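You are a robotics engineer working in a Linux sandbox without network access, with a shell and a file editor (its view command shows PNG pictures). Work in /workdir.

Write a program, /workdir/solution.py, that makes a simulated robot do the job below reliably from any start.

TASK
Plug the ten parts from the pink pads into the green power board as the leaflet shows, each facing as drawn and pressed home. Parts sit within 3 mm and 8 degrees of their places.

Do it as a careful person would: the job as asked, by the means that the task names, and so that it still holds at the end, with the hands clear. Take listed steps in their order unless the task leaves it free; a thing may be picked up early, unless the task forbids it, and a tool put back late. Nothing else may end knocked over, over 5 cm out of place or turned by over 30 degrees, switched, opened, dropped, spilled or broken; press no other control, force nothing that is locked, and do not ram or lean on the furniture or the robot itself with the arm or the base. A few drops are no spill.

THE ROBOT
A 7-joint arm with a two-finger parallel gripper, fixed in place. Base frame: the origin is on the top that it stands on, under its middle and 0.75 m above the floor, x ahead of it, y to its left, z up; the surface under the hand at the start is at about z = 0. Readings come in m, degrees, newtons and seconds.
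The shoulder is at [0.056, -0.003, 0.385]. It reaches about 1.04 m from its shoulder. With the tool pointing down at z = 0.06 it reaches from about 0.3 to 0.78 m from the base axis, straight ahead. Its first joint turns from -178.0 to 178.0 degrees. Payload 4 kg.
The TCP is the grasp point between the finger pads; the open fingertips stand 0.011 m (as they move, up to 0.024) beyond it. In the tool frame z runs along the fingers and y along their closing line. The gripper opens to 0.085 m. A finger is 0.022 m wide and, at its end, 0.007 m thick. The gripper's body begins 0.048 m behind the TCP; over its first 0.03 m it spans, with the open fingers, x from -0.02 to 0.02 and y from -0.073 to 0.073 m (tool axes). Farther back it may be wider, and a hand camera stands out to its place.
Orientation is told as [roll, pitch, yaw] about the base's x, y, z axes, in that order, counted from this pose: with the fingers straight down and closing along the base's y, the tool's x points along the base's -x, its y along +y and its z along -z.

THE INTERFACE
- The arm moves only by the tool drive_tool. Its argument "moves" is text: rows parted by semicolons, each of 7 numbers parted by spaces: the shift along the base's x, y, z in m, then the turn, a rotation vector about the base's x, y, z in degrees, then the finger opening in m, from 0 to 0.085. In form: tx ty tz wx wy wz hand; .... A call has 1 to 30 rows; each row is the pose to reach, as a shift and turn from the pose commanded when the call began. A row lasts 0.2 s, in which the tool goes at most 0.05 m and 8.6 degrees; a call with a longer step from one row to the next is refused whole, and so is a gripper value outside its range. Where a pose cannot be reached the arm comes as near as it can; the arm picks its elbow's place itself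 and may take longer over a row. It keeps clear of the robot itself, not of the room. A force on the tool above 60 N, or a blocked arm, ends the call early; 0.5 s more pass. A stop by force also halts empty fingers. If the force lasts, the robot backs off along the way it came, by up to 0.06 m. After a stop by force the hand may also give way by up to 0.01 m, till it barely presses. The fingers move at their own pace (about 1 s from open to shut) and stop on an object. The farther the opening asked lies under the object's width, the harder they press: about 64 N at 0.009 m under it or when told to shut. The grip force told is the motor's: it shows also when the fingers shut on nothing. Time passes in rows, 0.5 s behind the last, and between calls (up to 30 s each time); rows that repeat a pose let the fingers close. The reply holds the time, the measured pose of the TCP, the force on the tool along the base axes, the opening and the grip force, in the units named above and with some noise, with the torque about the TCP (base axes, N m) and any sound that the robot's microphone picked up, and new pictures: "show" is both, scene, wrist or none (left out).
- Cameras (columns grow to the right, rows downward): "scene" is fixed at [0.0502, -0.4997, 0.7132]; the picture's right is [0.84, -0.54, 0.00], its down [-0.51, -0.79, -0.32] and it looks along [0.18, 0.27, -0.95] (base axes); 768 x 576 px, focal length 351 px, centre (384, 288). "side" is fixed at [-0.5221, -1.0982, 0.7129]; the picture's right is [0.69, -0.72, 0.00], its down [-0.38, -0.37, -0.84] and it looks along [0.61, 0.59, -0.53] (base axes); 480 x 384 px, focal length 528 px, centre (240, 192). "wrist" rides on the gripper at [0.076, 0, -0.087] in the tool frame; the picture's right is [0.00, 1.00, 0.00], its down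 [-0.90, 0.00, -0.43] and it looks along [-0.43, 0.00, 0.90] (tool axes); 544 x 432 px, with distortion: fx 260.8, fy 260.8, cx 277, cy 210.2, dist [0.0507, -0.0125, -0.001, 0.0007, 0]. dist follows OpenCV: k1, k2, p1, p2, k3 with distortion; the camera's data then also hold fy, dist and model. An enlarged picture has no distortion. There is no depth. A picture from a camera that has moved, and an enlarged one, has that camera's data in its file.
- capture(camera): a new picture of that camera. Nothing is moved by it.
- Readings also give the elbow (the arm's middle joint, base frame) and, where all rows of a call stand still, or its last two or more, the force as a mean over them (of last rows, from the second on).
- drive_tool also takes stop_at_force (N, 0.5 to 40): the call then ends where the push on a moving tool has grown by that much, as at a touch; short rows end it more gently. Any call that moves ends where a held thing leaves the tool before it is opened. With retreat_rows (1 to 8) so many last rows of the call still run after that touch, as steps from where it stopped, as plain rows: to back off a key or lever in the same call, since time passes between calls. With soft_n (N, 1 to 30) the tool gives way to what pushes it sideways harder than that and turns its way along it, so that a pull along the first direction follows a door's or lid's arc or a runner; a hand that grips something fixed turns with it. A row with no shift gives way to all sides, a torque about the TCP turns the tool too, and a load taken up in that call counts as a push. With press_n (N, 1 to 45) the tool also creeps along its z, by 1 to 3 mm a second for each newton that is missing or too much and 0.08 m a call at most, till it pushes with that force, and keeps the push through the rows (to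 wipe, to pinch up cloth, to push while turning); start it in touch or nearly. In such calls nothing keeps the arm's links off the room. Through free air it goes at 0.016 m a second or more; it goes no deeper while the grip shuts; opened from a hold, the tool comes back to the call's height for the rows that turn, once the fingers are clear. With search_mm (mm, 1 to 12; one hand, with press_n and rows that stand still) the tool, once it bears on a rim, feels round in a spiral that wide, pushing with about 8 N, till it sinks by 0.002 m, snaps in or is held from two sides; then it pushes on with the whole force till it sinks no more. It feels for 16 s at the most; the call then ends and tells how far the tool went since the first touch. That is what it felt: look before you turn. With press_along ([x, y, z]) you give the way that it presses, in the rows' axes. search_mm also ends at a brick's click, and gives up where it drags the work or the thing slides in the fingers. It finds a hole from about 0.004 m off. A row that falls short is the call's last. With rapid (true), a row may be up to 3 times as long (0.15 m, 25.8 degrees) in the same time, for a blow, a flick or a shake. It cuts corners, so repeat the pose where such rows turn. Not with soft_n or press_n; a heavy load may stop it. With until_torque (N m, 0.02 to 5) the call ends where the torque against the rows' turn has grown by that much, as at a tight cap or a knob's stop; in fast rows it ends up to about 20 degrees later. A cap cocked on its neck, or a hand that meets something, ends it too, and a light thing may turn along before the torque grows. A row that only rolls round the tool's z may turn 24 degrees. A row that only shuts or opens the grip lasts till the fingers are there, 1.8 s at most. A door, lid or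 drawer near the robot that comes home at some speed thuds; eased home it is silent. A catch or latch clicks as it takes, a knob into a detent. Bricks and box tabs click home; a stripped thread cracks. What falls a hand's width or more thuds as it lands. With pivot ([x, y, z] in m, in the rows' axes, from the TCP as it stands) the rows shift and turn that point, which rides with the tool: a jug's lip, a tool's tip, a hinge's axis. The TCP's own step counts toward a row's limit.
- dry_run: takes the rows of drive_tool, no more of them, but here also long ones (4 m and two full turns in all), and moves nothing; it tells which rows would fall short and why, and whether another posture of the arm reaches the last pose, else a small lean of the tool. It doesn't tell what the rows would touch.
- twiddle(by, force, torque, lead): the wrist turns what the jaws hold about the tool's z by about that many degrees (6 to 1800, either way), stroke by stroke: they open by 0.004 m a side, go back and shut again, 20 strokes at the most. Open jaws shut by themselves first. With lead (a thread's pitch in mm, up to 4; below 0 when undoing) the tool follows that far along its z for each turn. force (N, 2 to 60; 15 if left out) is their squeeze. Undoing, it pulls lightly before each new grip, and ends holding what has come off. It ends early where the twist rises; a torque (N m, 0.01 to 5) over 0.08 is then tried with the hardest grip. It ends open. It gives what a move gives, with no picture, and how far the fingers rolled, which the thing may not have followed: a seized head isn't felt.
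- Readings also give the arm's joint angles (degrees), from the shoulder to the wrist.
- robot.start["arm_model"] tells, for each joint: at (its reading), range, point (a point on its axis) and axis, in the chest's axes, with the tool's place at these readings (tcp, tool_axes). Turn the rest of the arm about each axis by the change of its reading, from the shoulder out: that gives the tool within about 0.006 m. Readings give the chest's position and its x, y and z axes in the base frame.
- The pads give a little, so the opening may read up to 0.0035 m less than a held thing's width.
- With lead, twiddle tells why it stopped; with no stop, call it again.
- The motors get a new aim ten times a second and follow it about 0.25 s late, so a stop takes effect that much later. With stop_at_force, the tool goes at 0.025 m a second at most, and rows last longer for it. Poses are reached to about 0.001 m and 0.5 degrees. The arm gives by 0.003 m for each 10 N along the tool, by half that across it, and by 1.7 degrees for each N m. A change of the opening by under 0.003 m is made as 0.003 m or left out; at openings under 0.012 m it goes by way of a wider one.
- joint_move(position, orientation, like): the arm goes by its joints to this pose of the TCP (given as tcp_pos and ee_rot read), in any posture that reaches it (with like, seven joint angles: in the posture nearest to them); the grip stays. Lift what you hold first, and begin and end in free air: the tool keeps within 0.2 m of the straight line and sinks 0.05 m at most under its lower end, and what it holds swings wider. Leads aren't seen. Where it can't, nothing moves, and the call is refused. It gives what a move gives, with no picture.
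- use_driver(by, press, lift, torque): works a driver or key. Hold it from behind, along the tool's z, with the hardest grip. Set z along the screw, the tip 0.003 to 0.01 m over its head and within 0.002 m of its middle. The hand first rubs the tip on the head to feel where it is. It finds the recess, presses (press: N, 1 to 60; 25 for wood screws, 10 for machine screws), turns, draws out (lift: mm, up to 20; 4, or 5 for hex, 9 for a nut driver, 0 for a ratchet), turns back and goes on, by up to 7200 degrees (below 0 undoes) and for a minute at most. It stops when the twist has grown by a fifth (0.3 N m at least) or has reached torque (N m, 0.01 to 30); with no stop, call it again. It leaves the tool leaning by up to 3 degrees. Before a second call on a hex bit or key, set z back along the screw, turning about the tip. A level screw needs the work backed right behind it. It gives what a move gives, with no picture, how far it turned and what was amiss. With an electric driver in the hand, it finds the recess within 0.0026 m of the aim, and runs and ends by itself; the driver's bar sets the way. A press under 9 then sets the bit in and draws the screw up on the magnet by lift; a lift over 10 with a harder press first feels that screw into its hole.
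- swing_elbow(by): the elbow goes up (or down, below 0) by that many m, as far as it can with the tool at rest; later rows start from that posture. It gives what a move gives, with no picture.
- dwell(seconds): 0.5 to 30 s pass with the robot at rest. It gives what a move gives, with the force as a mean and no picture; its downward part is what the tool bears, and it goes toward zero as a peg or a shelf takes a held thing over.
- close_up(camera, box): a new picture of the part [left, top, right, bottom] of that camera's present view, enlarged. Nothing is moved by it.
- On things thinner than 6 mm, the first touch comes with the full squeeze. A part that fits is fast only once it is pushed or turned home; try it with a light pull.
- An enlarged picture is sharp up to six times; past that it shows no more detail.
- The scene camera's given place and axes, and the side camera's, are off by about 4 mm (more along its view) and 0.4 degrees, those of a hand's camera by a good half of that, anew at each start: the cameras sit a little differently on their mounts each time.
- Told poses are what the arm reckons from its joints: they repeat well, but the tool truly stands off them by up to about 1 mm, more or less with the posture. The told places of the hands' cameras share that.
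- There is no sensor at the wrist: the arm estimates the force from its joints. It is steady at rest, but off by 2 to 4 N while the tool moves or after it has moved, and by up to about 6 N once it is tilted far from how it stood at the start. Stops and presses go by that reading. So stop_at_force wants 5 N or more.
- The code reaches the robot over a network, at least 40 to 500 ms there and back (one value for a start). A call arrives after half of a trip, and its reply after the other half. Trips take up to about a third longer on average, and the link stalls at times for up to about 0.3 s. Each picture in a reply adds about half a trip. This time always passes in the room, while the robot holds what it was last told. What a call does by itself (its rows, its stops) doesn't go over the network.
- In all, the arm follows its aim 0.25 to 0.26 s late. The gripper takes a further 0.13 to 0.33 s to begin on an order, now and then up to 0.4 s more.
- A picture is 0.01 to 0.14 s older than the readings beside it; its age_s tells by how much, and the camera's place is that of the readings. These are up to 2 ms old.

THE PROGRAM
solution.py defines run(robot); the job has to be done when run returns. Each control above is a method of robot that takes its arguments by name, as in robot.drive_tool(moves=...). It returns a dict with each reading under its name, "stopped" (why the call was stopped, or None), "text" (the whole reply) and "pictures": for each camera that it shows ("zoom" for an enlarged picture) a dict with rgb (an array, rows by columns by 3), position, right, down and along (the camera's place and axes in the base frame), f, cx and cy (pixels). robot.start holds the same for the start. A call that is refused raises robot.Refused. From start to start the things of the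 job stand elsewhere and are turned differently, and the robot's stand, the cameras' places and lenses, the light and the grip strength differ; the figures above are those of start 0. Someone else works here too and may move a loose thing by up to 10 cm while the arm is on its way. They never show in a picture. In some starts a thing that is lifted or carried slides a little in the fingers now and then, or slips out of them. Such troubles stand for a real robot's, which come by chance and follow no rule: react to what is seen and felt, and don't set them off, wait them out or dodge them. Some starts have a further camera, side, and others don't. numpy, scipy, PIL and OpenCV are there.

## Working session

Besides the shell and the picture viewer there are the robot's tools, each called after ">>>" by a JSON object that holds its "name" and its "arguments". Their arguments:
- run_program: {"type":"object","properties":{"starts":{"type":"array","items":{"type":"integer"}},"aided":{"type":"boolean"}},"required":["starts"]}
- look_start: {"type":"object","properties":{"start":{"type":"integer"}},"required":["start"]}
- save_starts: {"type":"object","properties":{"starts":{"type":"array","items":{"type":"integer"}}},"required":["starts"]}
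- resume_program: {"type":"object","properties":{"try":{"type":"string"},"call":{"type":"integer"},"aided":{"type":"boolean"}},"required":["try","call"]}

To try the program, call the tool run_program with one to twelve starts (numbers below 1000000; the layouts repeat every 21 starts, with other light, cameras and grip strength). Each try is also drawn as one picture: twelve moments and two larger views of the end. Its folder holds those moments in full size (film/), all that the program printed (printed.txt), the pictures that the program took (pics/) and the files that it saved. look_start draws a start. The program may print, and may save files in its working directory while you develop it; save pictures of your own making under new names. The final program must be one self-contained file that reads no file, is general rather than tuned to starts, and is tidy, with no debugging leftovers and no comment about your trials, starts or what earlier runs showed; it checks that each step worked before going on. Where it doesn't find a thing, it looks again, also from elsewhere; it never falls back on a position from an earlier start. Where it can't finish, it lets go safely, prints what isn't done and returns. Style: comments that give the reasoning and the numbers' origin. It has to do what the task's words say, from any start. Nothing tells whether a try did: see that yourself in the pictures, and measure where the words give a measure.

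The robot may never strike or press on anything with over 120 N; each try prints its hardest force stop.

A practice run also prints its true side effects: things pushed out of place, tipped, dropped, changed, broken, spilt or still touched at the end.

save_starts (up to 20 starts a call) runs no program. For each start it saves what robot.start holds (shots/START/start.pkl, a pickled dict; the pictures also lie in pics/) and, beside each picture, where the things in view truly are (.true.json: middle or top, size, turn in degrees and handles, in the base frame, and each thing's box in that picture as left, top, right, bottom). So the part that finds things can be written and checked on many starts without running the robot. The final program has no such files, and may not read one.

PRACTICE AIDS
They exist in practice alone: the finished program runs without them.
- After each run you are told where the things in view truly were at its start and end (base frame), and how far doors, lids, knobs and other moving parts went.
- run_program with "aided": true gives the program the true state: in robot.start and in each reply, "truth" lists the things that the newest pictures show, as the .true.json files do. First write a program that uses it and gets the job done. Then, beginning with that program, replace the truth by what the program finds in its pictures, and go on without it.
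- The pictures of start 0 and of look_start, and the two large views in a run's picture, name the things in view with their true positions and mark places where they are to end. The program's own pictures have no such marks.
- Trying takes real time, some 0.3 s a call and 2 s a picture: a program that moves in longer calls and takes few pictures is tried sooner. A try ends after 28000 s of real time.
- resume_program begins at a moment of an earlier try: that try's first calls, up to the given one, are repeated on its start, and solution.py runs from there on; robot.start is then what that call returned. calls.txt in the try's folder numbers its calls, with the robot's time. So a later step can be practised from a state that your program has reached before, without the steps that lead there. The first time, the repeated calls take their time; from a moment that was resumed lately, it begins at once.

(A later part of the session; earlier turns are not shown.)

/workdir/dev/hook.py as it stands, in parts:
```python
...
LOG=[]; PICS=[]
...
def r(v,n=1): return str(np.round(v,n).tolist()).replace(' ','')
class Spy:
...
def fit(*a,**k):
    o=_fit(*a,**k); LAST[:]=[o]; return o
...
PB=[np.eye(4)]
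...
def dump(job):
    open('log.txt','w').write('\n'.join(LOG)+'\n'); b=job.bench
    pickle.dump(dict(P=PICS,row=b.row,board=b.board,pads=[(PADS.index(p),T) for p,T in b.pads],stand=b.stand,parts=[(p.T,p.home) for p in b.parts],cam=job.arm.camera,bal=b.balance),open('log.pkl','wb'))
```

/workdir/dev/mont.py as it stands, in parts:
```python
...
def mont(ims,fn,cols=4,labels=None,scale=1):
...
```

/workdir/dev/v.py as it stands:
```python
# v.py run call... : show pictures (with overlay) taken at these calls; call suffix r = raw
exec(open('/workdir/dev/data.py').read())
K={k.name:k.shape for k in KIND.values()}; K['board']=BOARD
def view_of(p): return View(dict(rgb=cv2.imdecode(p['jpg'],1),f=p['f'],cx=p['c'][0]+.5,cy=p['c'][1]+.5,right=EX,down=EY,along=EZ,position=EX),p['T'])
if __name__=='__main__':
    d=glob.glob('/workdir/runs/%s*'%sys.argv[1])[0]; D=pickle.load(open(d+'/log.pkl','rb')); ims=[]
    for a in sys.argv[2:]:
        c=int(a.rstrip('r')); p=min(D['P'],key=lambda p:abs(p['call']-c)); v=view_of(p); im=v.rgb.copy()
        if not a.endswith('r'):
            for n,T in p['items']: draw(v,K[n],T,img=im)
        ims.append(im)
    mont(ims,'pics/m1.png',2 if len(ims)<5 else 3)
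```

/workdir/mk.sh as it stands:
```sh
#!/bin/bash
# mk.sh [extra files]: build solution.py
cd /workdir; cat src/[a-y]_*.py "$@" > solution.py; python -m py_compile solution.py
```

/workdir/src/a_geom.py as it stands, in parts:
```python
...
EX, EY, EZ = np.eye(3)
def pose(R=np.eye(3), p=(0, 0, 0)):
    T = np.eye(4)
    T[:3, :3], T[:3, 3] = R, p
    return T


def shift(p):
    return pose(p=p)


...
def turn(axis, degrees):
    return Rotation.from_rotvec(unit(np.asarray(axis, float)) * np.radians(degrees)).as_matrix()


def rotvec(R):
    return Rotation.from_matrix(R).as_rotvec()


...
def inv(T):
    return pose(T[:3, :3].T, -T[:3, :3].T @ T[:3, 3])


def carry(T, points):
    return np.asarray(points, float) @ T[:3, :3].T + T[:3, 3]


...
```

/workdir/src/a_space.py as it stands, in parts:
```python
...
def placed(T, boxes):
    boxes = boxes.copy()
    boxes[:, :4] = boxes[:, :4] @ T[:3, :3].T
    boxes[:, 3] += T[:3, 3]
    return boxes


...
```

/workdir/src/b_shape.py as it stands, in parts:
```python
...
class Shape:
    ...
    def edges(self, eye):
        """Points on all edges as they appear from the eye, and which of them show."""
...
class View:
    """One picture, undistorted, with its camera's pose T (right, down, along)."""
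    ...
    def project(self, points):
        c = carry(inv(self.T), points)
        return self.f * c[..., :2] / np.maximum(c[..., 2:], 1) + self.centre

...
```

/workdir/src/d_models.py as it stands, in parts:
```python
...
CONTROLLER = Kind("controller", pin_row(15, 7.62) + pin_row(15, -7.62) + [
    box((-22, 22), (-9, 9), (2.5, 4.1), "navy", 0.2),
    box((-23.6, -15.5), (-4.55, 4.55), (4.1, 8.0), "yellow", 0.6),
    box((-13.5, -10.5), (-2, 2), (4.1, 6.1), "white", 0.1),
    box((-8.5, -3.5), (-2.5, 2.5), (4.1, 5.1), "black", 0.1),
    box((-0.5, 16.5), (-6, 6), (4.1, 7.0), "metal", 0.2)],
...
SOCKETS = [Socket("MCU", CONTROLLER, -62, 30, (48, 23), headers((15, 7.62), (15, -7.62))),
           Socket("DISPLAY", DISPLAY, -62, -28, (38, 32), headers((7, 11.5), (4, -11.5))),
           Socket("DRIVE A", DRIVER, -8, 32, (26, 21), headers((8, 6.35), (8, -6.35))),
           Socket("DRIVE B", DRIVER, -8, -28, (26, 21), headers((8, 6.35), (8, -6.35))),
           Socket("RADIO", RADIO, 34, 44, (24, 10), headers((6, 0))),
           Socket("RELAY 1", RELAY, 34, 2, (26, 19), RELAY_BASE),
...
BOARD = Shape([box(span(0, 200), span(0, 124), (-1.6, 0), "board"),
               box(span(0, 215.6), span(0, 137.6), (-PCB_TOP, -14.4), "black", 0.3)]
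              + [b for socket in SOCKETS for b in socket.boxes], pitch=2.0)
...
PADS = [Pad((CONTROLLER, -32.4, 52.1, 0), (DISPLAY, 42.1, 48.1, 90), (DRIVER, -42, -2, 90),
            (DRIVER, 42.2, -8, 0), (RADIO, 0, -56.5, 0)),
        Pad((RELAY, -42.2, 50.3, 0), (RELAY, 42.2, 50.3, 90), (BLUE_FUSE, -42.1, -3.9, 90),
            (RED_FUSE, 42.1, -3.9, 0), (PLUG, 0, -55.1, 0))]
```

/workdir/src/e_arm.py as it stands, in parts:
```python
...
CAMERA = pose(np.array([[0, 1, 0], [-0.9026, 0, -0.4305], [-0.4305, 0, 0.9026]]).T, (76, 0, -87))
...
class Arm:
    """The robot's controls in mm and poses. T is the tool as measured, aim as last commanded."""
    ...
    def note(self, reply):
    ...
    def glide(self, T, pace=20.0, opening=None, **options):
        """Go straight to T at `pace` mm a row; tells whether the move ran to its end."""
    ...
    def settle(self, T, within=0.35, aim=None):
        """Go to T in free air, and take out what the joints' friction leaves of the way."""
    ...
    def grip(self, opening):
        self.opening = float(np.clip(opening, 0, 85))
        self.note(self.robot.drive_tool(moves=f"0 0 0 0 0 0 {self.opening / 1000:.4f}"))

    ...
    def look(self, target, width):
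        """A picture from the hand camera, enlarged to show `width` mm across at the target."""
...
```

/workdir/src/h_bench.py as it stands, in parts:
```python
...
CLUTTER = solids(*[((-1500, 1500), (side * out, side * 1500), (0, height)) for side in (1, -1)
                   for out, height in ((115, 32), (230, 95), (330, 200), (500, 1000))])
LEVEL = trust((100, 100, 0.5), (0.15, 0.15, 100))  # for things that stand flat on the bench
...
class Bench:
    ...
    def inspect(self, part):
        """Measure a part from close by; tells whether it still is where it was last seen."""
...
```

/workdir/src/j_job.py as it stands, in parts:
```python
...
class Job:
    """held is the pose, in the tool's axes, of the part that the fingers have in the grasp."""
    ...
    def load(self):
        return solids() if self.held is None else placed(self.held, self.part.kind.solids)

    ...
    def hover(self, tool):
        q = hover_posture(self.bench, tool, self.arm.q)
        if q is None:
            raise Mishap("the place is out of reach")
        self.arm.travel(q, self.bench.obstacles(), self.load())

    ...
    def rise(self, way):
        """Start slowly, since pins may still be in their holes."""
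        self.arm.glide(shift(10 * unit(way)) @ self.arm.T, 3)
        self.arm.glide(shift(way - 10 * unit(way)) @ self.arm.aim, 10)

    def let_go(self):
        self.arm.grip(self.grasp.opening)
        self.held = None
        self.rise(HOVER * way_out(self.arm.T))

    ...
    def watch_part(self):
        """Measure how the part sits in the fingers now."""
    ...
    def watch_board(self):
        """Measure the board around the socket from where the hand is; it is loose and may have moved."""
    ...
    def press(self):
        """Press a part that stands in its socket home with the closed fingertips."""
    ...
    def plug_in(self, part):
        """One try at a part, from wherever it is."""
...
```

View /workdir/runs/018_start0/film.png

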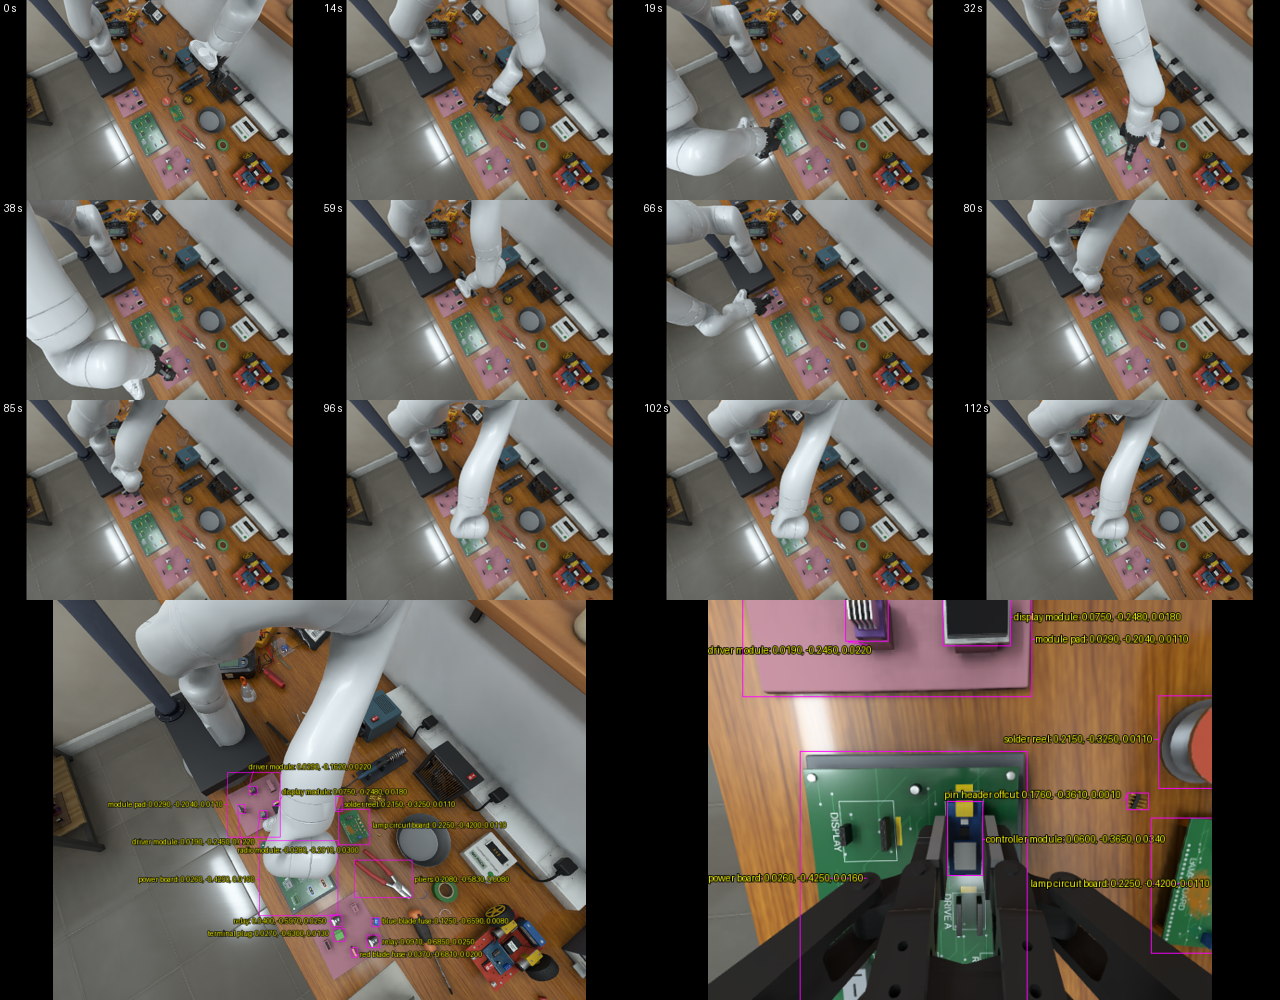

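```bash
cd /workdir && ls runs/018_start0 runs/018_start0/film; cat runs/008_start0/printed.txt | cut -c1-150 | head -60
```

```text
runs/018_start0:
a.png
calls.txt
film
film.png
pics
printed.txt
solution.py

runs/018_start0/film:
00_0s.png
01_14s.png
02_19s.png
03_32s.png
04_38s.png
05_59s.png
06_66s.png
07_80s.png
08_85s.png
09_96s.png
10_102s.png
11_112s.png
over err [-0.3 -0.5 -0. ] [-0.2  0.   0. ] z 73.0 F [0.0, 2.3, 0.8] gap 0.0 50.7 t 99.5  
in 0 err [ 0.  -0.1 -0.1] [-0.2 -0.1 -0. ] z 65.9 F [1.0, 1.6, -0.8] gap 0.0 51.3 t 102.3  mean force: [1.03, 1.56, -0.79]
in 1 err [ 0.1 -0.  -0.2] [-0.2 -0.1 -0. ] z 64.8 F [0.3, -0.2, 0.2] gap 0.0 51.8 t 103.5  mean force: [0.35, -0.18, 0.12]
in 2 err [ 0.1 -0.3  0.4] [-0.3 -0.1 -0. ] z 64.4 F [-0.1, 0.1, 0.9] gap 0.0 51.0 t 104.7  mean force: [-0.06, 0.27, 0.91]
in 3 err [ 0.1 -0.3  1.3] [-0.2 -0.1 -0. ] z 64.3 F [-0.1, 0.4, 2.2] gap 0.0 51.0 t 106.0  mean force: [-0.11, 0.47, 2.28]
in 4 err [ 0.  -0.8  2.2] [-0.3 -0.1 -0. ] z 64.2 F [0.3, 0.7, 5.0] gap 0.0 53.0 t 107.2  mean force: [0.28, 0.75, 5.01]
in 5 err [ 0.  -0.9  3.1] [-0.2 -0.1 -0. ] z 64.1 F [0.2, 1.7, 8.0] gap 0.0 53.6 t 108.4  mean force: [0.21, 1.73, 7.91]
in 6 err [ 0.3 -0.9  3.7] [-0.2 -0.2 -0. ] z 63.7 F [0.8, 4.0, 10.5] gap 0.0 54.1 t 109.7  mean force: [0.81, 4.06, 10.48]
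in 7 err [ 0.7 -1.   3.9] [-0.3 -0.2  0.1] z 62.9 F [2.0, 3.3, 9.4] gap 0.0 53.6 t 110.9  mean force: [2.14, 3.4, 9.99] | heard: snap
in 8 err [ 0.7 -1.1  4.8] [-0.3 -0.2  0.1] z 62.8 F [1.9, 4.0, 12.5] gap 0.0 53.6 t 112.1  mean force: [1.8, 3.93, 12.59]
in 9 err [ 0.7 -1.1  5.8] [-0.3 -0.2  0.1] z 62.8 F [2.0, 4.3, 15.1] gap 0.0 53.9 t 113.3  mean force: [1.95, 4.41, 15.0]
in 10 err [ 0.8 -1.1  6.4] [-0.3 -0.1  0.1] z 62.4 F [1.8, 4.4, 17.5] gap 0.0 53.7 t 114.5  mean force: [1.82, 4.48, 17.52]
in 11 err [ 0.8 -1.   7.4] [-0.3 -0.1  0.1] z 62.4 F [1.8, 4.6, 18.4] gap 0.0 54.2 t 115.8  mean force: [1.8, 4.6, 18.35]
in 12 err [ 0.8 -1.   8.4] [-0.3 -0.1  0.1] z 62.4 F [1.8, 5.0, 20.7] gap 0.0 54.5 t 117.0  mean force: [1.88, 5.08, 20.73]
in 13 err [ 0.9 -0.9  9.3] [-0.3 -0.1  0.1] z 62.3 F [1.9, 5.6, 23.4] gap 0.0 53.7 t 118.2  mean force: [1.9, 5.55, 23.27]
in 14 err [ 0.9 -0.9 10.3] [-0.4 -0.1  0.1] z 62.3 F [1.9, 6.0, 25.8] gap 0.0 54.0 t 119.5  mean force: [1.91, 6.02, 25.75]
in 15 err [ 0.9 -0.9 11.3] [-0.4 -0.1 -0. ] z 62.3 F [2.0, 6.6, 28.2] gap 0.0 53.8 t 120.7  mean force: [1.93, 6.5, 28.22]
in 16 err [ 0.9 -0.9 12.3] [-0.4 -0.1 -0. ] z 62.3 F [1.9, 7.0, 30.6] gap 0.0 53.6 t 122.0  mean force: [1.97, 6.99, 30.68]
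in 17 err [ 0.9 -0.9 13.3] [-0.4 -0.1 -0. ] z 62.3 F [2.0, 7.4, 33.1] gap 0.0 53.6 t 123.2  mean force: [1.99, 7.42, 33.13]
in 18 err [ 0.9 -0.9 14.3] [-0.4  0.   0. ] z 62.3 F [2.0, 7.9, 35.6] gap 0.0 54.1 t 124.5  mean force: [2.02, 7.86, 35.57]
in 19 err [ 0.9 -0.9 15.3] [-0.4  0.   0. ] z 62.3 F [2.1, 8.4, 38.0] gap 0.0 53.6 t 125.8  mean force: [2.06, 8.33, 38.01]
in 20 err [ 0.9 -0.9 16.2] [-0.4  0.   0. ] z 62.2 F [2.0, 8.8, 40.5] gap 0.0 54.1 t 127.0  mean force: [2.06, 8.81, 40.52]
in 21 err [ 0.9 -0.9 17.2] [-0.4  0.   0. ] z 62.2 F [2.1, 9.3, 42.8] gap 0.0 53.8 t 128.2  mean force: [2.09, 9.28, 42.89]
in 22 err [ 0.9 -0.9 18.2] [-0.4  0.   0. ] z 62.2 F [2.1, 9.8, 45.4] gap 0.0 54.0 t 129.5  mean force: [2.08, 9.79, 45.41]
in 23 err [ 0.9 -0.9 19.2] [-0.4  0.   0. ] z 62.2 F [2.1, 10.3, 47.8] gap 0.0 53.7 t 130.7  mean force: [2.1, 10.25, 47.82]
in 24 err [ 0.9 -1.  20.2] [-0.5  0.  -0. ] z 62.2 F [2.1, 10.7, 50.3] gap 0.0 53.9 t 131.9  mean force: [2.1, 10.73, 50.26]
in 25 err [ 0.9 -1.  21.2] [-0.5  0.  -0. ] z 62.2 F [2.1, 11.2, 52.7] gap 0.0 54.7 t 133.2  mean force: [2.1, 11.19, 52.75]
in 26 err [ 0.9 -1.  22.2] [-0.5  0.  -0.1] z 62.2 F [2.0, 11.6, 55.2] gap 0.0 53.9 t 134.4  mean force: [2.1, 11.64, 55.17]
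```

```bash
cd /workdir && cat > dev/res.py <<'E'
def resumed(robot,s,opening):
    st=pickle.load(open(f'/workdir/shots/{s}/start.pkl','rb'))
    class R: pass
    rr=R(); rr.start=st; arm=Arm(rr); arm.robot=robot; arm.note(robot.start); arm.aim=arm.T; arm.opening=opening
    return arm
E
cat > dev/ex8.py <<'E'
def run(robot):
    arm=resumed(robot,0,14); T0=arm.T.copy(); T0[:3,3]=[59.8,-365.4,65]
    for dx in (0,.7,-.7):
        out=[]
        for dy in (-1.5,-1,-.5,0,.5,1):
            arm.settle(shift((dx,dy,0))@T0,within=.25)
            arm.glide(shift(-4*EZ)@arm.aim,1); d=arm.T[:3,3]-T0[:3,3]
            out.append('(%.1f,%.1f) h%.1f/%.1f'%(d[0],d[1],arm.T[2,3]-57.5,arm.aim[2,3]-57.5))
            arm.glide(shift(4*EZ)@arm.aim,2)
        print(*out)
    v=arm.look(carry(arm.T,24*EZ),80); cv2.imwrite('a.png',v.rgb[...,::-1])
E
./mk.sh dev/hook.py dev/res.py dev/ex8.py
```

```text
(no output)
```

>>> {"name": "resume_program", "arguments": {"try": "017_start0", "call": 64}}

```text
start 0: the program ran to its end; ended at 225 s after 108 calls; force stops 0; side effects: pb controller is still touched; picture: runs/019_start0/film.png
truly, at the start (base frame, m): power board middle [0.026, -0.425, 0.016], turned -94.0 degrees; controller module middle [0.083, -0.174, 0.018], turned -93.0 degrees; display module middle [0.075, -0.248, 0.018], turned -3.0 degrees; driver module middle [0.029, -0.162, 0.022], turned -3.0 degrees; driver module middle [0.019, -0.245, 0.022], turned -93.0 degrees; radio module middle [-0.028, -0.201, 0.03], turned -93.0 degrees; relay middle [0.04, -0.597, 0.025], turned -4.0 degrees; relay middle [0.091, -0.685, 0.025], turned -4.0 degrees; red blade fuse middle [0.037, -0.681, 0.02], turned -94.0 degrees; blue blade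 fuse middle [0.125, -0.659, 0.008], turned 47.0 degrees; terminal plug middle [0.027, -0.63, 0.013], turned -9.0 degrees; fume extractor switch middle [0.52, -0.495, 0.149], turned to -10.0 degrees (shut -10.0, open 10.0); brass wool middle [0.33, -0.39, 0.022], slid to -0.0 (shut 0.0, open 0.012); soldering iron middle [0.404, -0.31, 0.036], turned 0.0 degrees; brass tip cleaner middle [0.33, -0.39, 0.015], turned -90.0 degrees; extractor rotor middle [0.513, -0.45, 0.074], turned to 0.0 degrees (shut 0.0, open 360.0)
truly, at the end (base frame, m): power board middle [0.026, -0.425, 0.016], turned -94.0 degrees; controller module middle [0.06, -0.362, 0.04], turned -94.0 degrees; display module middle [0.075, -0.248, 0.018], turned -3.0 degrees; driver module middle [0.029, -0.162, 0.022], turned -3.0 degrees; driver module middle [0.019, -0.245, 0.022], turned -93.0 degrees; radio module middle [-0.028, -0.201, 0.03], turned -93.0 degrees; relay middle [0.04, -0.597, 0.025], turned -4.0 degrees; relay middle [0.091, -0.685, 0.025], turned -4.0 degrees; red blade fuse middle [0.037, -0.681, 0.02], turned -94.0 degrees; blue blade fuse middle [0.125, -0.659, 0.008], turned 47.0 degrees; terminal plug middle [0.027, -0.63, 0.013], turned -9.0 degrees; pin header offcut middle [0.176, -0.361, 0.001], turned -110.0 degrees; solder reel middle [0.215, -0.325, 0.011], turned -90.0 degrees; module pad middle [0.029, -0.204, 0.011], turned -93.0 degrees; lamp circuit board middle [0.225, -0.42, 0.011], turned -99.0 degrees; pliers middle [0.208, -0.583, 0.008], turned -73.0 degrees
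truly, parts that move: fume extractor switch turns from -10 (shut) to 10 (open) degrees: -10 at the start, -10 to -10 on the way, -10 at the end; brass wool slides from 0 (shut) to 12 (open) mm: -0 at the start, -0 to -0 on the way, -0 at the end; extractor rotor turns from 0 (shut) to 360 (open) degrees: 0 at the start, 0 to 0 on the way, 0 at the end
(-0.5,-1.6) h6.1/3.4 (-0.6,-1.1) h5.5/3.1 (-0.6,-0.9) h5.6/3.2 (-0.5,-0.3) h5.5/3.4 (-0.4,0.3) h5.5/3.4 (-0.1,1.0) h5.6/3.5
(-0.3,-1.6) h6.3/3.3 (0.0,-1.1) h5.7/3.7 (0.2,-0.7) h5.5/3.4 (0.2,-0.3) h5.2/3.7 (1.8,0.7) h6.2/4.1 (0.3,1.2) h5.3/3.3
(-1.1,-1.4) h6.1/3.7 (-0.8,-1.1) h5.4/3.6 (-0.8,-1.0) h5.3/3.9 (-0.9,-0.4) h5.2/3.3 (-0.6,0.3) h5.0/3.3 (-0.4,1.4) h4.3/3.3
```

```bash
cd /workdir && cat > dev/q1.py <<'E'
exec(open('/workdir/dev/v.py').read().rsplit("if __name__",1)[0])
D=pickle.load(open('runs/017_start0/log.pkl','rb')); ims=[]
B=D['board']; Tm=B@SOCKETS[0].home
print([(p['call'],p['tag']) for p in D['P']][:16])
def big(p,T,half,k,shape,Ts):
    v=view_of(p); c=v.project(T[:3,3]); M=np.array([[k,0,half*k-c[0]*k],[0,k,half*.6*k-c[1]*k]])
    im=cv2.warpAffine(v.rgb,M,(int(2*half*k),int(1.2*half*k)),flags=cv2.INTER_CUBIC); im=np.uint8(255*(im/255)**.6)
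    pts,sh=shape.edges(carry(inv(Ts),v.T[:3,3]))
    for q in v.project(carry(Ts,pts[sh]))@M[:,:2].T+M[:,2]: cv2.circle(im,(int(q[0]),int(q[1])),1,(255,0,0),-1)
    return im
p=[p for p in D['P'] if p['call']==113][0]; ims.append(big(p,Tm,90,3,BOARD,p['items'][0][1]))
for p in D['P'][5:8]: 
    v=view_of(p); ims.append(big(p,Tm,60,4.5,BOARD,fit(BOARD,B,[v],(4,2,1,.6))[0]))
mont(ims,'pics/m1.png',2)
E
python dev/q1.py
```

```text
[(2, ''), (4, ''), (6, ''), (8, ''), (10, ''), (13, ''), (15, ''), (17, ''), (19, ''), (21, ''), (24, ''), (26, ''), (29, ''), (31, 'insp'), (34, 'insp'), (38, '')]
```

View /workdir/pics/m1.png

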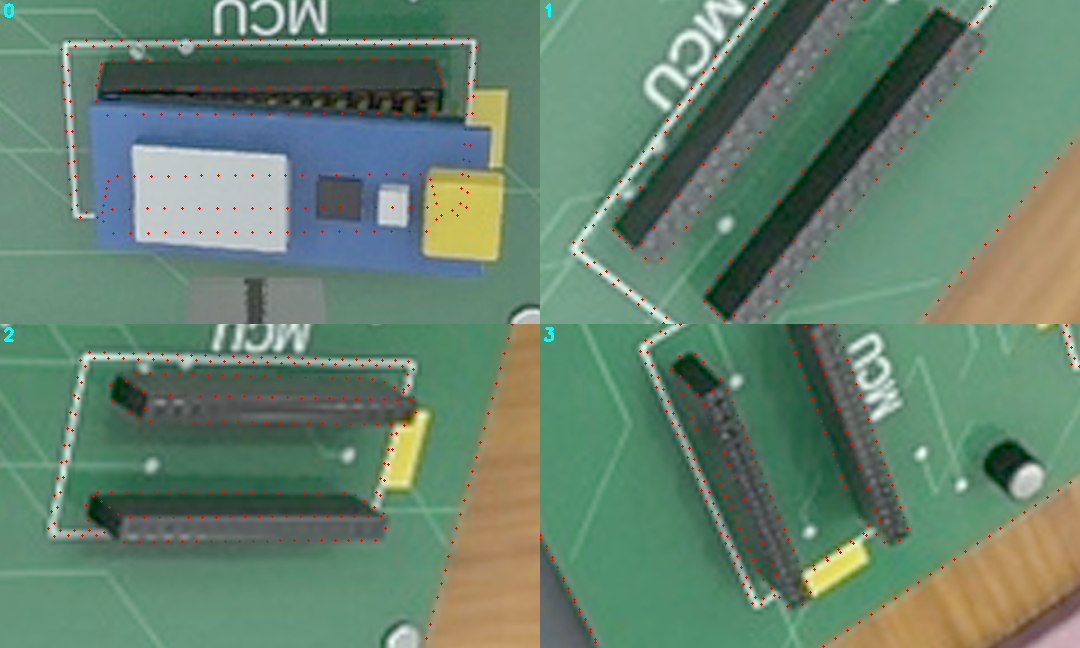

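```bash
cd /workdir && ls pics runs/004_start7/pics runs/002_start1/pics | head -80; cat runs/018_start0/pics/*.json | head -c 900
```

```text
pics:
m1.png
m2.png

runs/002_start1/pics:
000_scene.json
000_scene.png
000_side.json
000_side.png
000_wrist.json
000_wrist.png

runs/004_start7/pics:
000_scene.json
000_scene.png
000_side.json
000_side.png
000_wrist.json
000_wrist.png
001_zoom.json
001_zoom.png
002_zoom.json
002_zoom.png
003_zoom.json
003_zoom.png
004_zoom.json
004_zoom.png
005_zoom.json
005_zoom.png
006_wrist.json
006_wrist.png
008_zoom.json
008_zoom.png
009_zoom.json
009_zoom.png
010_zoom.json
010_zoom.png
011_zoom.json
011_zoom.png
012_wrist.json
012_wrist.png
014_zoom.json
014_zoom.png
015_zoom.json
015_zoom.png
016_zoom.json
016_zoom.png
017_zoom.json
017_zoom.png
018_wrist.json
018_wrist.png
020_zoom.json
020_zoom.png
021_zoom.json
021_zoom.png
022_zoom.json
022_zoom.png
023_zoom.json
023_zoom.png
{"position": [0.0632, -0.3164, 0.1642], "right": [0.9973, -0.0736, 0.0067], "down": [-0.0737, -0.9823, 0.1718], "along": [-0.0061, -0.1719, -0.9852], "f": 908.1, "cx": 272.1, "cy": 76.3, "age_s": 0.025}
```

```bash
cd /workdir && cat > dev/q2.py <<'E'
exec(open('/workdir/dev/v.py').read().rsplit("if __name__",1)[0])
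from PIL import Image
D=pickle.load(open('runs/017_start0/log.pkl','rb'))
for run in sys.argv[1:]:
  for f in sorted(glob.glob(f'runs/{run}_start0/pics/*zoom.json'))[-1:]:
    p=json.load(open(f)); p['rgb']=np.array(Image.open(f[:-4]+'png'))[...,:3]; v=View(p); v.T=v.T@inv(CAMERA)@D['cam']
    B,sb=fit(BOARD,D['board'],[v],(3,2,1,.6),(D['board'],LEVEL)); H=B@SOCKETS[0].home
    best=max((fit(CONTROLLER.shape,H@pose(turn(EY,a),(x,0,h)),[v],(3,2,1,.6)) for a in(-8,0,8) for x in (-2,0,2) for h in (3,8)),key=lambda f:f[1])
    T=inv(H)@best[0]; print(run,sb,best[1],T[:3,3],np.degrees(rotvec(T[:3,:3])),'ends',carry(T,[(-19,0,0),(19,0,0)]))
ims=[np.array(Image.open(f))[...,:3] for f in sorted(glob.glob('runs/004_start7/pics/*zoom.png'))]
mont([cv2.resize(i,(272,216),interpolation=cv2.INTER_AREA) for i in ims],'pics/m1.png',5)
E
python dev/q2.py 018 019
```

```text
018 0.44204784587906215 0.8002330424960694 [ 0.49 -0.05  2.13] [ 0.23  7.22 -0.02] ends [[-18.36  -0.04   4.52]
 [ 19.34  -0.05  -0.25]]
019 0.4219664074524368 0.7814081738847974 [-1.83  0.18  7.61] [ 1.12  3.9  -0.5 ] ends [[-20.78   0.33   8.91]
 [ 17.13   0.02   6.32]]
```

```bash
cd /workdir && cat >> dev/res.py <<'E'
def resumed_job(robot,run,opening):
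    s=int(run.split('start')[1]); D=pickle.load(open(f'/workdir/runs/{run}/log.pkl','rb'))
    job=Job.__new__(Job); job.arm=arm=resumed(Spy(robot),s%21,opening); arm.camera=D['cam']; job.bench=b=Bench(arm); job.part=job.grasp=job.held=None
    b.board=D['board']; b.pads=[(PADS[i],T) for i,T in D['pads']]; b.stand=D['stand']; b.row=D['row']; b.balance=D['bal']; b.clutter=placed(b.row,CLUTTER); b.calibrated=True
    for p,(T,h) in zip(b.parts,D['parts']): p.T,p.home=T,h
    PB[0]=b.board
    return job
E
cat > dev/ex8.py <<'E'
def run(robot):
    job=resumed_job(robot,'017_start0',14); arm=job.arm; b=job.bench; T0=arm.T.copy(); T0[:3,3]=[60.1,-365.2,65]
    job.part=p=b.parts[0]
    arm.settle(T0,within=.25); arm.glide(shift(-2*EZ)@arm.aim,1); arm.grip(26); job.rise(35*EZ)
    H=b.board@p.socket.home; p.T=H@shift(4*EZ); b.inspect(p); T=inv(H)@p.T; print(T[:3,3].round(1),np.degrees(rotvec(T[:3,:3])).round(1))
    p.kind.plug_length=9
    job.press(); b.inspect(p); T=inv(H)@p.T; print(T[:3,3].round(1),np.degrees(rotvec(T[:3,:3])).round(1))
    print('\n'.join(l[:70] for l in LOG if 'glide' in l)); dump(job)
E
./mk.sh dev/hook.py dev/res.py dev/ex8.py
```

```text
(no output)
```

>>> {"name": "resume_program", "arguments": {"try": "017_start0", "call": 64}}

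```text
start 0: the program ran to its end; ended at 155 s after 37 calls; force stops 0; side effects: none; picture: runs/020_start0/film.png
truly, at the start (base frame, m): power board middle [0.026, -0.425, 0.016], turned -94.0 degrees; controller module middle [0.083, -0.174, 0.018], turned -93.0 degrees; display module middle [0.075, -0.248, 0.018], turned -3.0 degrees; driver module middle [0.029, -0.162, 0.022], turned -3.0 degrees; driver module middle [0.019, -0.245, 0.022], turned -93.0 degrees; radio module middle [-0.028, -0.201, 0.03], turned -93.0 degrees; relay middle [0.04, -0.597, 0.025], turned -4.0 degrees; relay middle [0.091, -0.685, 0.025], turned -4.0 degrees; red blade fuse middle [0.037, -0.681, 0.02], turned -94.0 degrees; blue blade fuse middle [0.125, -0.659, 0.008], turned 47.0 degrees; terminal plug middle [0.027, -0.63, 0.013], turned -9.0 degrees; fume extractor switch middle [0.52, -0.495, 0.149], turned to -10.0 degrees (shut -10.0, open 10.0); brass wool middle [0.33, -0.39, 0.022], slid to -0.0 (shut 0.0, open 0.012); soldering iron middle [0.404, -0.31, 0.036], turned 0.0 degrees; brass tip cleaner middle [0.33, -0.39, 0.015], turned -90.0 degrees; extractor rotor middle [0.513, -0.45, 0.074], turned to 0.0 degrees (shut 0.0, open 360.0)
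truly, at the end (base frame, m): power board middle [0.026, -0.425, 0.016], turned -94.0 degrees; controller module middle [0.06, -0.362, 0.035], turned -94.0 degrees; display module middle [0.075, -0.248, 0.018], turned -3.0 degrees; driver module middle [0.029, -0.162, 0.022], turned -3.0 degrees; driver module middle [0.019, -0.245, 0.022], turned -93.0 degrees; radio module middle [-0.028, -0.201, 0.03], turned -93.0 degrees; relay middle [0.04, -0.597, 0.025], turned -4.0 degrees; relay middle [0.091, -0.685, 0.025], turned -4.0 degrees; red blade fuse middle [0.037, -0.681, 0.02], turned -94.0 degrees; blue blade fuse middle [0.125, -0.659, 0.008], turned 47.0 degrees; terminal plug middle [0.027, -0.63, 0.013], turned -9.0 degrees; pin header offcut middle [0.176, -0.361, 0.001], turned -110.0 degrees; solder reel middle [0.215, -0.325, 0.011], turned -90.0 degrees; lamp circuit board middle [0.225, -0.42, 0.011], turned -99.0 degrees; module pad middle [0.029, -0.204, 0.011], turned -93.0 degrees; pin header offcut middle [0.29, -0.464, 0.001], turned 10.0 degrees
truly, parts that move: fume extractor switch turns from -10 (shut) to 10 (open) degrees: -10 at the start, -10 to -10 on the way, -10 at the end; brass wool slides from 0 (shut) to 12 (open) mm: -0 at the start, -0 to -0 on the way, -0 at the end; extractor rotor turns from 0 (shut) to 360 (open) degrees: 0 at the start, 0 to 0 on the way, 0 at the end
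[-1.3  0.5  7.2] [ 0.3 -9.6 -0.2]
[-1.8  0.1  3. ] [ 0.4  9.7 -0.3]
[5]    glide z63.70 aim62.76 F [-2.9,0.1,0.4] gap18.0  
[21]    glide z64.40 aim60.60 F [-0.2,1.3,-0.3] gap0.0  stopped in row
[22]    glide z64.10 aim62.10 F [-0.6,1.5,5.4] gap0.0  
[23]    glide z63.90 aim59.80 F [-0.5,2.4,10.1] gap0.0  
[24]    glide z63.80 aim57.50 F [-0.5,3.9,17.6] gap0.0  
[25]    glide z63.80 aim55.20 F [-0.3,4.9,22.6] gap0.0  
[26]    glide z63.70 aim52.90 F [-0.4,5.7,27.7] gap0.0  
[27]    glide z63.70 aim50.60 F [-0.2,6.7,32.6] gap0.0  
[28]    glide z63.60 aim48.30 F [-0.1,8.1,40.1] gap0.0  
[29]    glide z63.60 aim46.00 F [0.0,9.1,44.9] gap0.0  
[30]    glide z63.60 aim43.70 F [0.1,10.0,49.8] gap0.0
```

```bash
cd /workdir && grep -v glide runs/020_start0/log.txt; python - <<'E'
import pickle
D=pickle.load(open('/workdir/runs/020_start0/log.pkl','rb')); print([(p['call'],p['tag']) for p in D['P']])
E
python dev/v.py 020 10r 13r 35r 38r
```

```text
[6]    grip 26.0 -> 26.1 0N F [0.5,0.0,-1.0]
[13] inspect controller (MCU) True 0.86/0.86 [60.2,-363.4,37.8]
[14]    grip 0.0 -> 0.0 48N F [-0.1,-0.7,-0.4]
[17]   board [0.6,-0.2,0.0] 0.75
[31]   pushed most 50  False
[33] press done
[37] inspect controller (MCU) True 0.79/0.83 [59.8,-363.0,33.7]
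[(11, 'insp'), (13, 'insp'), (17, 'board'), (35, 'insp'), (37, 'insp')]
```

View /workdir/pics/m1.png

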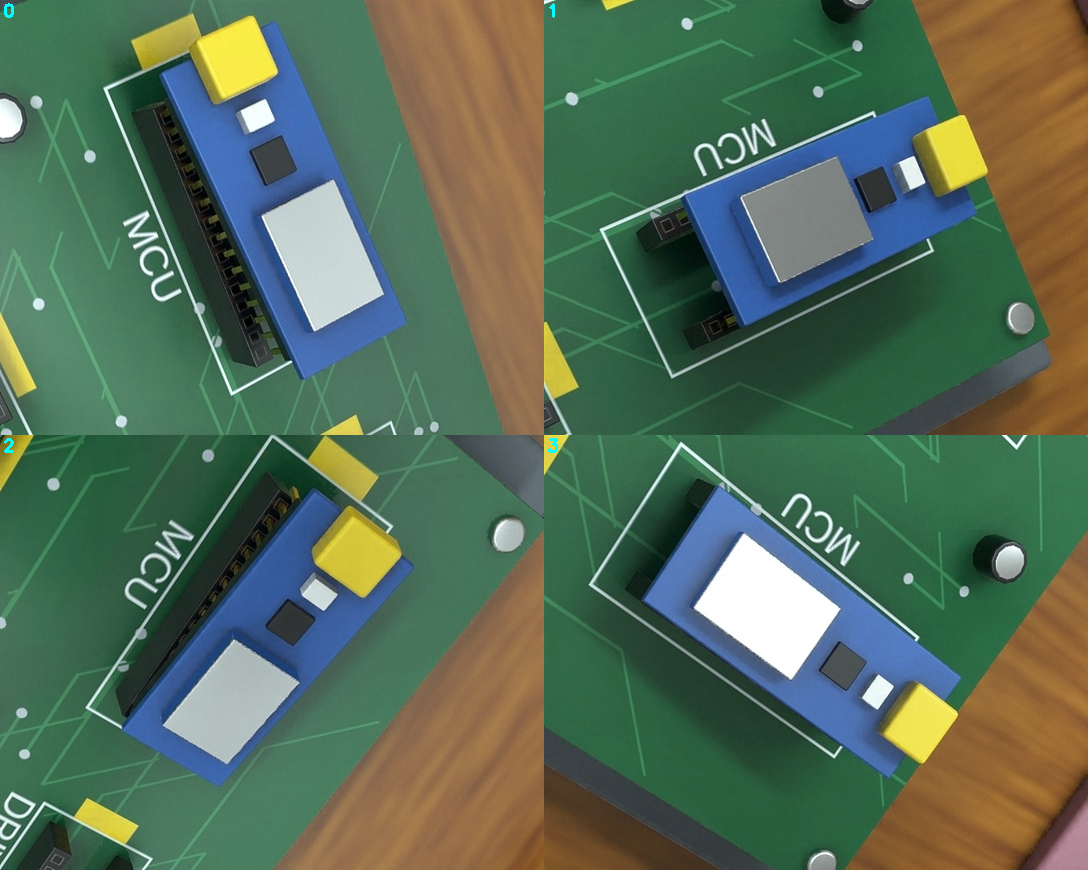

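```bash
cd /workdir && python dev/q2.py; ls runs/00[5-9]*/pics | head -100 | tr '\n' ' '
```

```text
runs/005_start0/pics: 000_scene.json 000_scene.png 000_side.json 000_side.png 000_wrist.json 000_wrist.png 003_wrist.json 003_wrist.png 004_zoom.json 004_zoom.png 005_zoom.json 005_zoom.png 006_zoom.json 006_zoom.png 010_wrist.json 010_wrist.png 011_zoom.json 011_zoom.png 012_zoom.json 012_zoom.png 013_zoom.json 013_zoom.png 017_wrist.json 017_wrist.png 018_zoom.json 018_zoom.png 019_zoom.json 019_zoom.png 020_zoom.json 020_zoom.png 024_wrist.json 024_wrist.png 025_zoom.json 025_zoom.png 026_zoom.json 026_zoom.png 027_zoom.json 027_zoom.png 031_zoom.json 031_zoom.png 032_zoom.json 032_zoom.png 037_zoom.json 037_zoom.png 038_zoom.json 038_zoom.png 043_zoom.json 043_zoom.png 044_zoom.json 044_zoom.png 049_zoom.json 049_zoom.png 050_zoom.json 050_zoom.png 055_zoom.json 055_zoom.png 056_zoom.json 056_zoom.png 061_zoom.json 061_zoom.png 062_zoom.json 062_zoom.png 067_zoom.json 067_zoom.png 068_zoom.json 068_zoom.png 073_zoom.json 073_zoom.png 074_zoom.json 074_zoom.png 079_zoom.json 079_zoom.png 080_zoom.json 080_zoom.png 085_zoom.json 085_zoom.png 086_zoom.json 086_zoom.png 087_zoom.json 087_zoom.png 088_zoom.json 088_zoom.png 089_zoom.json 089_zoom.png 094_zoom.json 094_zoom.png 095_zoom.json 095_zoom.png 096_zoom.json 096_zoom.png 097_zoom.json 097_zoom.png 098_zoom.json 098_zoom.png 103_zoom.json 103_zoom.png 104_zoom.json 104_zoom.png 105_zoom.json 
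```

View /workdir/pics/m1.png

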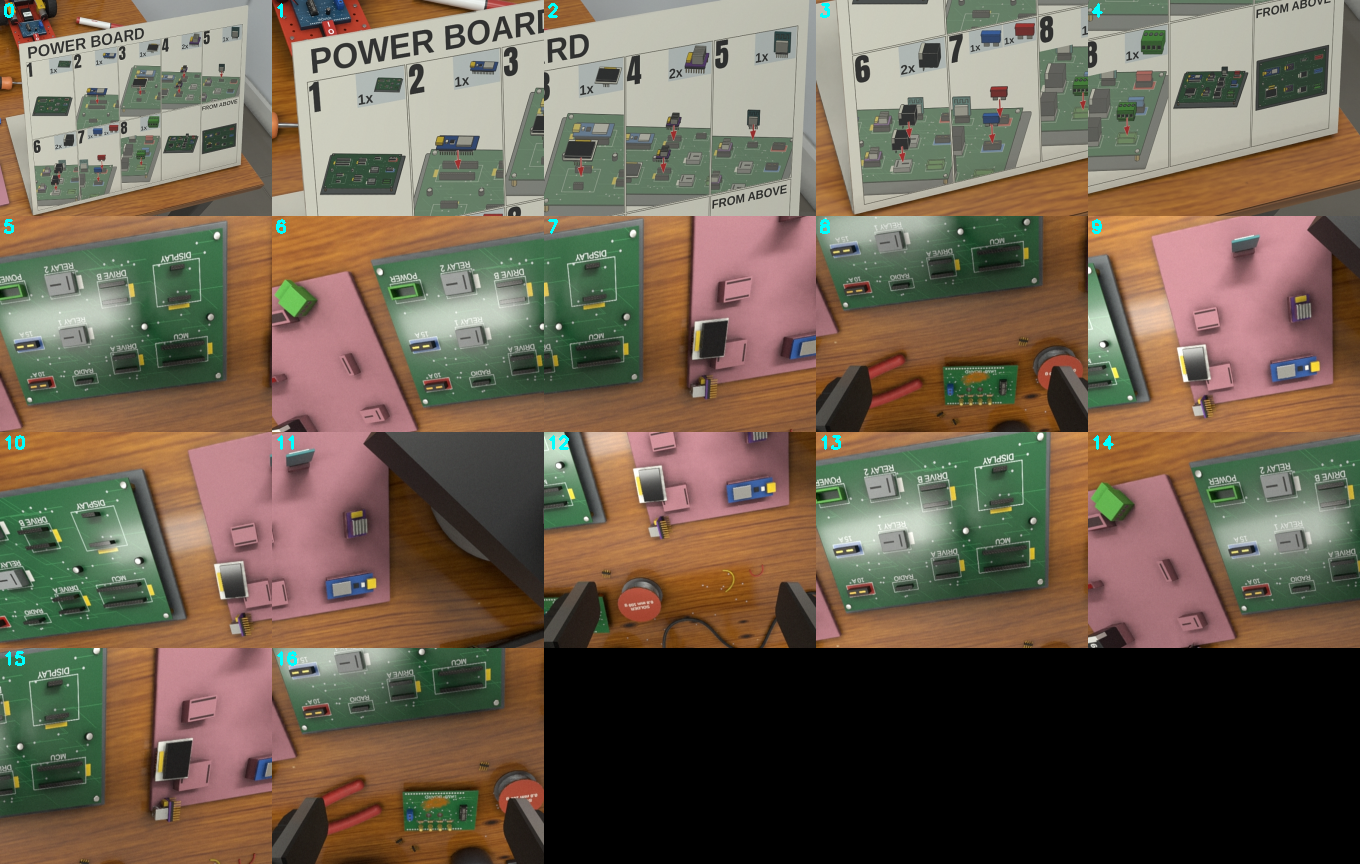

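```bash
cd /workdir && cat runs/009_start0/printed.txt | cut -c1-130 | head -70; cat dev/ex5.py
```

```text
shut err [ 0.  -0.1  0.1] [ 0.   0.  -0.4] z 66.0 F [0.0, 0.5, 0.5] gap 0.0339 60.8 t 57.6  mean force: [-0.24, 0.64, 0.34]
(0, 4) [ 0.1  4.1 63.4] [-2 -1 -1] [ 0.3  3.7 62.6] [0 0 3] [ 0.3  3.7 62.6] [0 1 8] 0.0339
(0, 3) [-0.1  2.6 63.5] [0 0 0] [ 0.   2.  62.5] [1 0 1] [ 0.   2.1 62.5] [0 1 6] 0.0339
(0, 2) [ 0.6  1.6 63.4] [0 1 1] [ 0.6  1.5 62.6] [1 1 4] [ 0.6  1.5 62.6] [1 2 9] 0.0339
(0, 1.3) [ 0.   1.  63.1] [0 2 0] [-0.1  0.7 62.6] [2 2 4] [-0.1  0.6 62.6] [2 3 9] 0.0339
(0, -3) [ 0.3 -3.5 63.4] [1 2 0] [ 0.2 -3.6 62.6] [0 1 3] [ 0.2 -3.6 62.6] [0 2 7] 0.0339
(0, -2) [ 0.3 -2.2 63.2] [-1  2  0] [ 0.5 -1.9 61.1] [2 0 1] [ 0.4 -2.  59.7] [0 0 0] 0.0312
(0, -1.3) [ 0.6 -1.9 63.3] [ 1  3 -1] [ 0.4 -1.7 61.1] [ 0  0 -1] [ 0.8 -1.9 59.8] [0 2 0] 0.0312
(3, 0) [ 3.1 -0.3 63.7] [2 2 0] [ 3.1 -0.5 61.6] [1 2 0] [ 3.  -0.5 59.4] [ 0  2 -2] 0.0312
(2, 0) [ 1.9 -0.3 63.9] [-2  1  0] [ 2.1 -0.1 61.8] [1 2 2] [ 1.7 -0.6 59.4] [0 1 0] 0.0312
(1.3, 0) [ 1.6 -0.1 63.6] [0 1 1] [ 1.7 -0.4 61.5] [-1  0 -1] [ 1.6 -0.3 59.4] [-1  0  1] 0.0312
(-3, 0) [-2.6 -0.7 64.6] [0 0 3] [-2.2 -1.  63.8] [1 0 7] [-2.2 -1.1 63.5] [ 2  2 10] 0.0312
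(-2, 0) [-2.3 -0.7 64.8] [-3  1  2] [-2.1 -0.7 63.9] [-2  2  8] [-2.1 -0.7 63.5] [-2  2 10] 0.0312
(-1.3, 0) [-0.3 -0.1 63.6] [2 0 0] [-0.1 -0.4 62. ] [5 0 3] [ 0.1 -0.2 59.8] [2 2 3] 0.0312
(0, 0) [ 0.2 -0.5 62.9] [1 2 0] [ 0.3 -0.3 62. ] [0 1 0] [ 0.1 -0.5 59.7] [1 0 2] 0.0312
def run(robot):
    a=Arm(robot); a.g=.029
    a.go(g=0.02,hold=0); st(a,'shut')
    p0=a.p.copy(); p0[2]=.067
    for d in [(0,4),(0,3),(0,2),(0,1.3),(0,-3),(0,-2),(0,-1.3),(3,0),(2,0),(1.3,0),(-3,0),(-2,0),(-1.3,0),(0,0)]:
        a.go(p0+[d[0]/1e3,d[1]/1e3,0],hold=2); p=np.array(a.last['tcp_pos']); o=[]
        for z in (.063,.061,.059):
            a.go([a.p[0],a.p[1],z],hold=2); r=a.last; o.append('%s %s'%(np.round((np.array(r['tcp_pos'])-p0*[1,1,0])*1e3,1),np.round(r['force']).astype(int)))
            if 'heard' in r['text']: o.append(extra(r))
        print(d,*o,r['finger_gap'])
        a.go([a.p[0],a.p[1],.069],hold=1)
    hand(a,'end',4)
```

```bash
cd /workdir && cat > dev/ex8.py <<'E'
def insert(self,facing):
    arm, bench, kind = self.arm, self.bench, self.part.kind
    def tool(height=0.0): return shift(height * EZ) @ bench.board @ self.part.socket.home @ facing @ inv(self.held)
    self.watch_part(); self.hover(tool()); over = kind.plug_length + 2.5
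    for height in (over+6,over):
        self.watch_board(); self.watch_part(); arm.settle(tool(height))
    arm.snapped=False; out=[]; f0=arm.force[2]
    for k in range(16):
        arm.glide(shift(-1.5*EZ)@arm.aim,1); d=carry(inv(bench.board@self.part.socket.home),(arm.T@self.held)[:3,3])
        out.append('%.1f/%.0f'%(d[2],arm.force[2]-f0)+(r(d[:2]) if k%4==1 else ''))
        if arm.snapped or arm.force[2]-f0>35 or d[2]<-1.5: break
    print(self.part.name,'SNAP'*arm.snapped,*out)
    arm.glide(shift((arm.T[2,3]-arm.aim[2,3])*EZ)@arm.aim,3); self.let_go()
Job.insert=insert
def run(robot):
    job=resumed_job(robot,'017_start0',85); b=job.bench
    b.parts[0].T=b.pads[1][1]@PADS[0].seats[0][1] if b.pads[1][0] is PADS[0] else b.pads[0][1]@PADS[0].seats[0][1]
    b.parts[1].T=[T@p.seats[1][1] for p,T in b.pads if p is PADS[0]][0]
    for i in (2,4,5,8,9,7):
        try: job.plug_in(b.parts[i])
        except Mishap as e:
            print(b.parts[i].name,e); job.held=None; job.arm.grip(40); job.rise(40*EZ)
    dump(job)
E
./mk.sh dev/hook.py dev/res.py dev/ex8.py
```

```text
(no output)
```

>>> {"name": "resume_program", "arguments": {"try": "017_start0", "call": 29}}

```text
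start 0: the program ran to its end; ended at 447 s after 260 calls; force stops 0; side effects: none; picture: runs/021_start0/film.png
truly, at the start (base frame, m): power board middle [0.026, -0.425, 0.016], turned -94.0 degrees; controller module middle [0.083, -0.174, 0.018], turned -93.0 degrees; display module middle [0.075, -0.248, 0.018], turned -3.0 degrees; driver module middle [0.029, -0.162, 0.022], turned -3.0 degrees; driver module middle [0.019, -0.245, 0.022], turned -93.0 degrees; radio module middle [-0.028, -0.201, 0.03], turned -93.0 degrees; relay middle [0.04, -0.597, 0.025], turned -4.0 degrees; relay middle [0.091, -0.685, 0.025], turned -4.0 degrees; red blade fuse middle [0.037, -0.681, 0.02], turned -94.0 degrees; blue blade fuse middle [0.125, -0.659, 0.008], turned 47.0 degrees; terminal plug middle [0.027, -0.63, 0.013], turned -9.0 degrees; fume extractor switch middle [0.52, -0.495, 0.149], turned to -10.0 degrees (shut -10.0, open 10.0); brass wool middle [0.33, -0.39, 0.022], slid to -0.0 (shut 0.0, open 0.012); soldering iron middle [0.404, -0.31, 0.036], turned 0.0 degrees; brass tip cleaner middle [0.33, -0.39, 0.015], turned -90.0 degrees; extractor rotor middle [0.513, -0.45, 0.074], turned to 0.0 degrees (shut 0.0, open 360.0)
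truly, at the end (base frame, m): power board middle [0.026, -0.425, 0.016], turned -94.0 degrees; controller module middle [0.076, -0.174, 0.021], turned -92.0 degrees; display module middle [0.069, -0.249, 0.018], turned -3.0 degrees; driver module middle [0.03, -0.118, 0.01], turned -76.0 degrees; driver module middle [0.058, -0.419, 0.035], turned -94.0 degrees; radio module middle [-0.033, -0.179, 0.014], turned -178.0 degrees; relay middle [0.039, -0.597, 0.025], turned -4.0 degrees; relay middle [0.397, -0.705, 0.008], turned 177.0 degrees; red blade fuse middle [0.063, -0.504, 0.037], turned 85.0 degrees; blue blade fuse middle [0.357, -0.659, 0.002], turned -35.0 degrees; terminal plug middle [-0.019, -0.501, 0.035], turned -94.0 degrees; cross screwdriver middle [0.205, -0.79, 0.015], turned -101.0 degrees; rover switch middle [0.285, -0.87, 0.053], turned to -10.0 degrees (shut -10.0, open 10.0); right drive wheel middle [0.385, -0.806, 0.055], turned to 0.1 degrees (shut 0.0, open 360.0); blue wire offcut middle [0.277, -0.683, 0.001]; insulating tape middle [0.33, -0.7, 0.01], turned -90.0 degrees
truly, parts that move: fume extractor switch turns from -10 (shut) to 10 (open) degrees: -10 at the start, -10 to -10 on the way, -10 at the end; brass wool slides from 0 (shut) to 12 (open) mm: -0 at the start, -0 to -0 on the way, -0 at the end; extractor rotor turns from 0 (shut) to 360 (open) degrees: 0 at the start, 0 to 0 on the way, 0 at the end; charge button slides from 0 (shut) to 1 (open) mm: -0 at the start, -0 to -0 on the way, -0 at the end; right drive wheel turns from 0 (shut) to 360 (open) degrees: 0 at the start, 0 to 0.1 on the way, 0.1 at the end; rover switch turns from -10 (shut) to 10 (open) degrees: -10 at the start, -10 to -10 on the way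, -10 at the end
driver (DRIVE A) SNAP 7.4/-1 6.6/2[0.2,-0.1] 6.1/4 5.4/6 5.1/9 4.9/11[0.6,-0.1] 4.8/15 3.5/15 3.2/17 2.7/19[0.2,0.0] -0.1/16
radio (RADIO) a move was refused: it found no way there; nothing moved
relay (RELAY 1) a move was refused: it found no way there; nothing moved
red fuse (10 A)  7.4/0 6.1/-1[0.2,0.2] 4.8/0 3.1/1 2.2/0 -0.1/1[0.1,-0.0] -0.4/3 -0.4/5 -0.3/9 -0.4/11[0.4,0.0] -0.3/15 -0.3/17 -0.4/22 -0.3/24[0.6,0.1] -0.3/27 -0.4/29
terminal plug (POWER) SNAP 8.4/-0 7.0/2[0.4,0.3] 6.0/5 5.9/7 5.3/9 5.0/11[-0.1,0.3] 3.6/11 3.2/13 0.0/9
blue fuse (15 A) the part slipped out of the fingers
```

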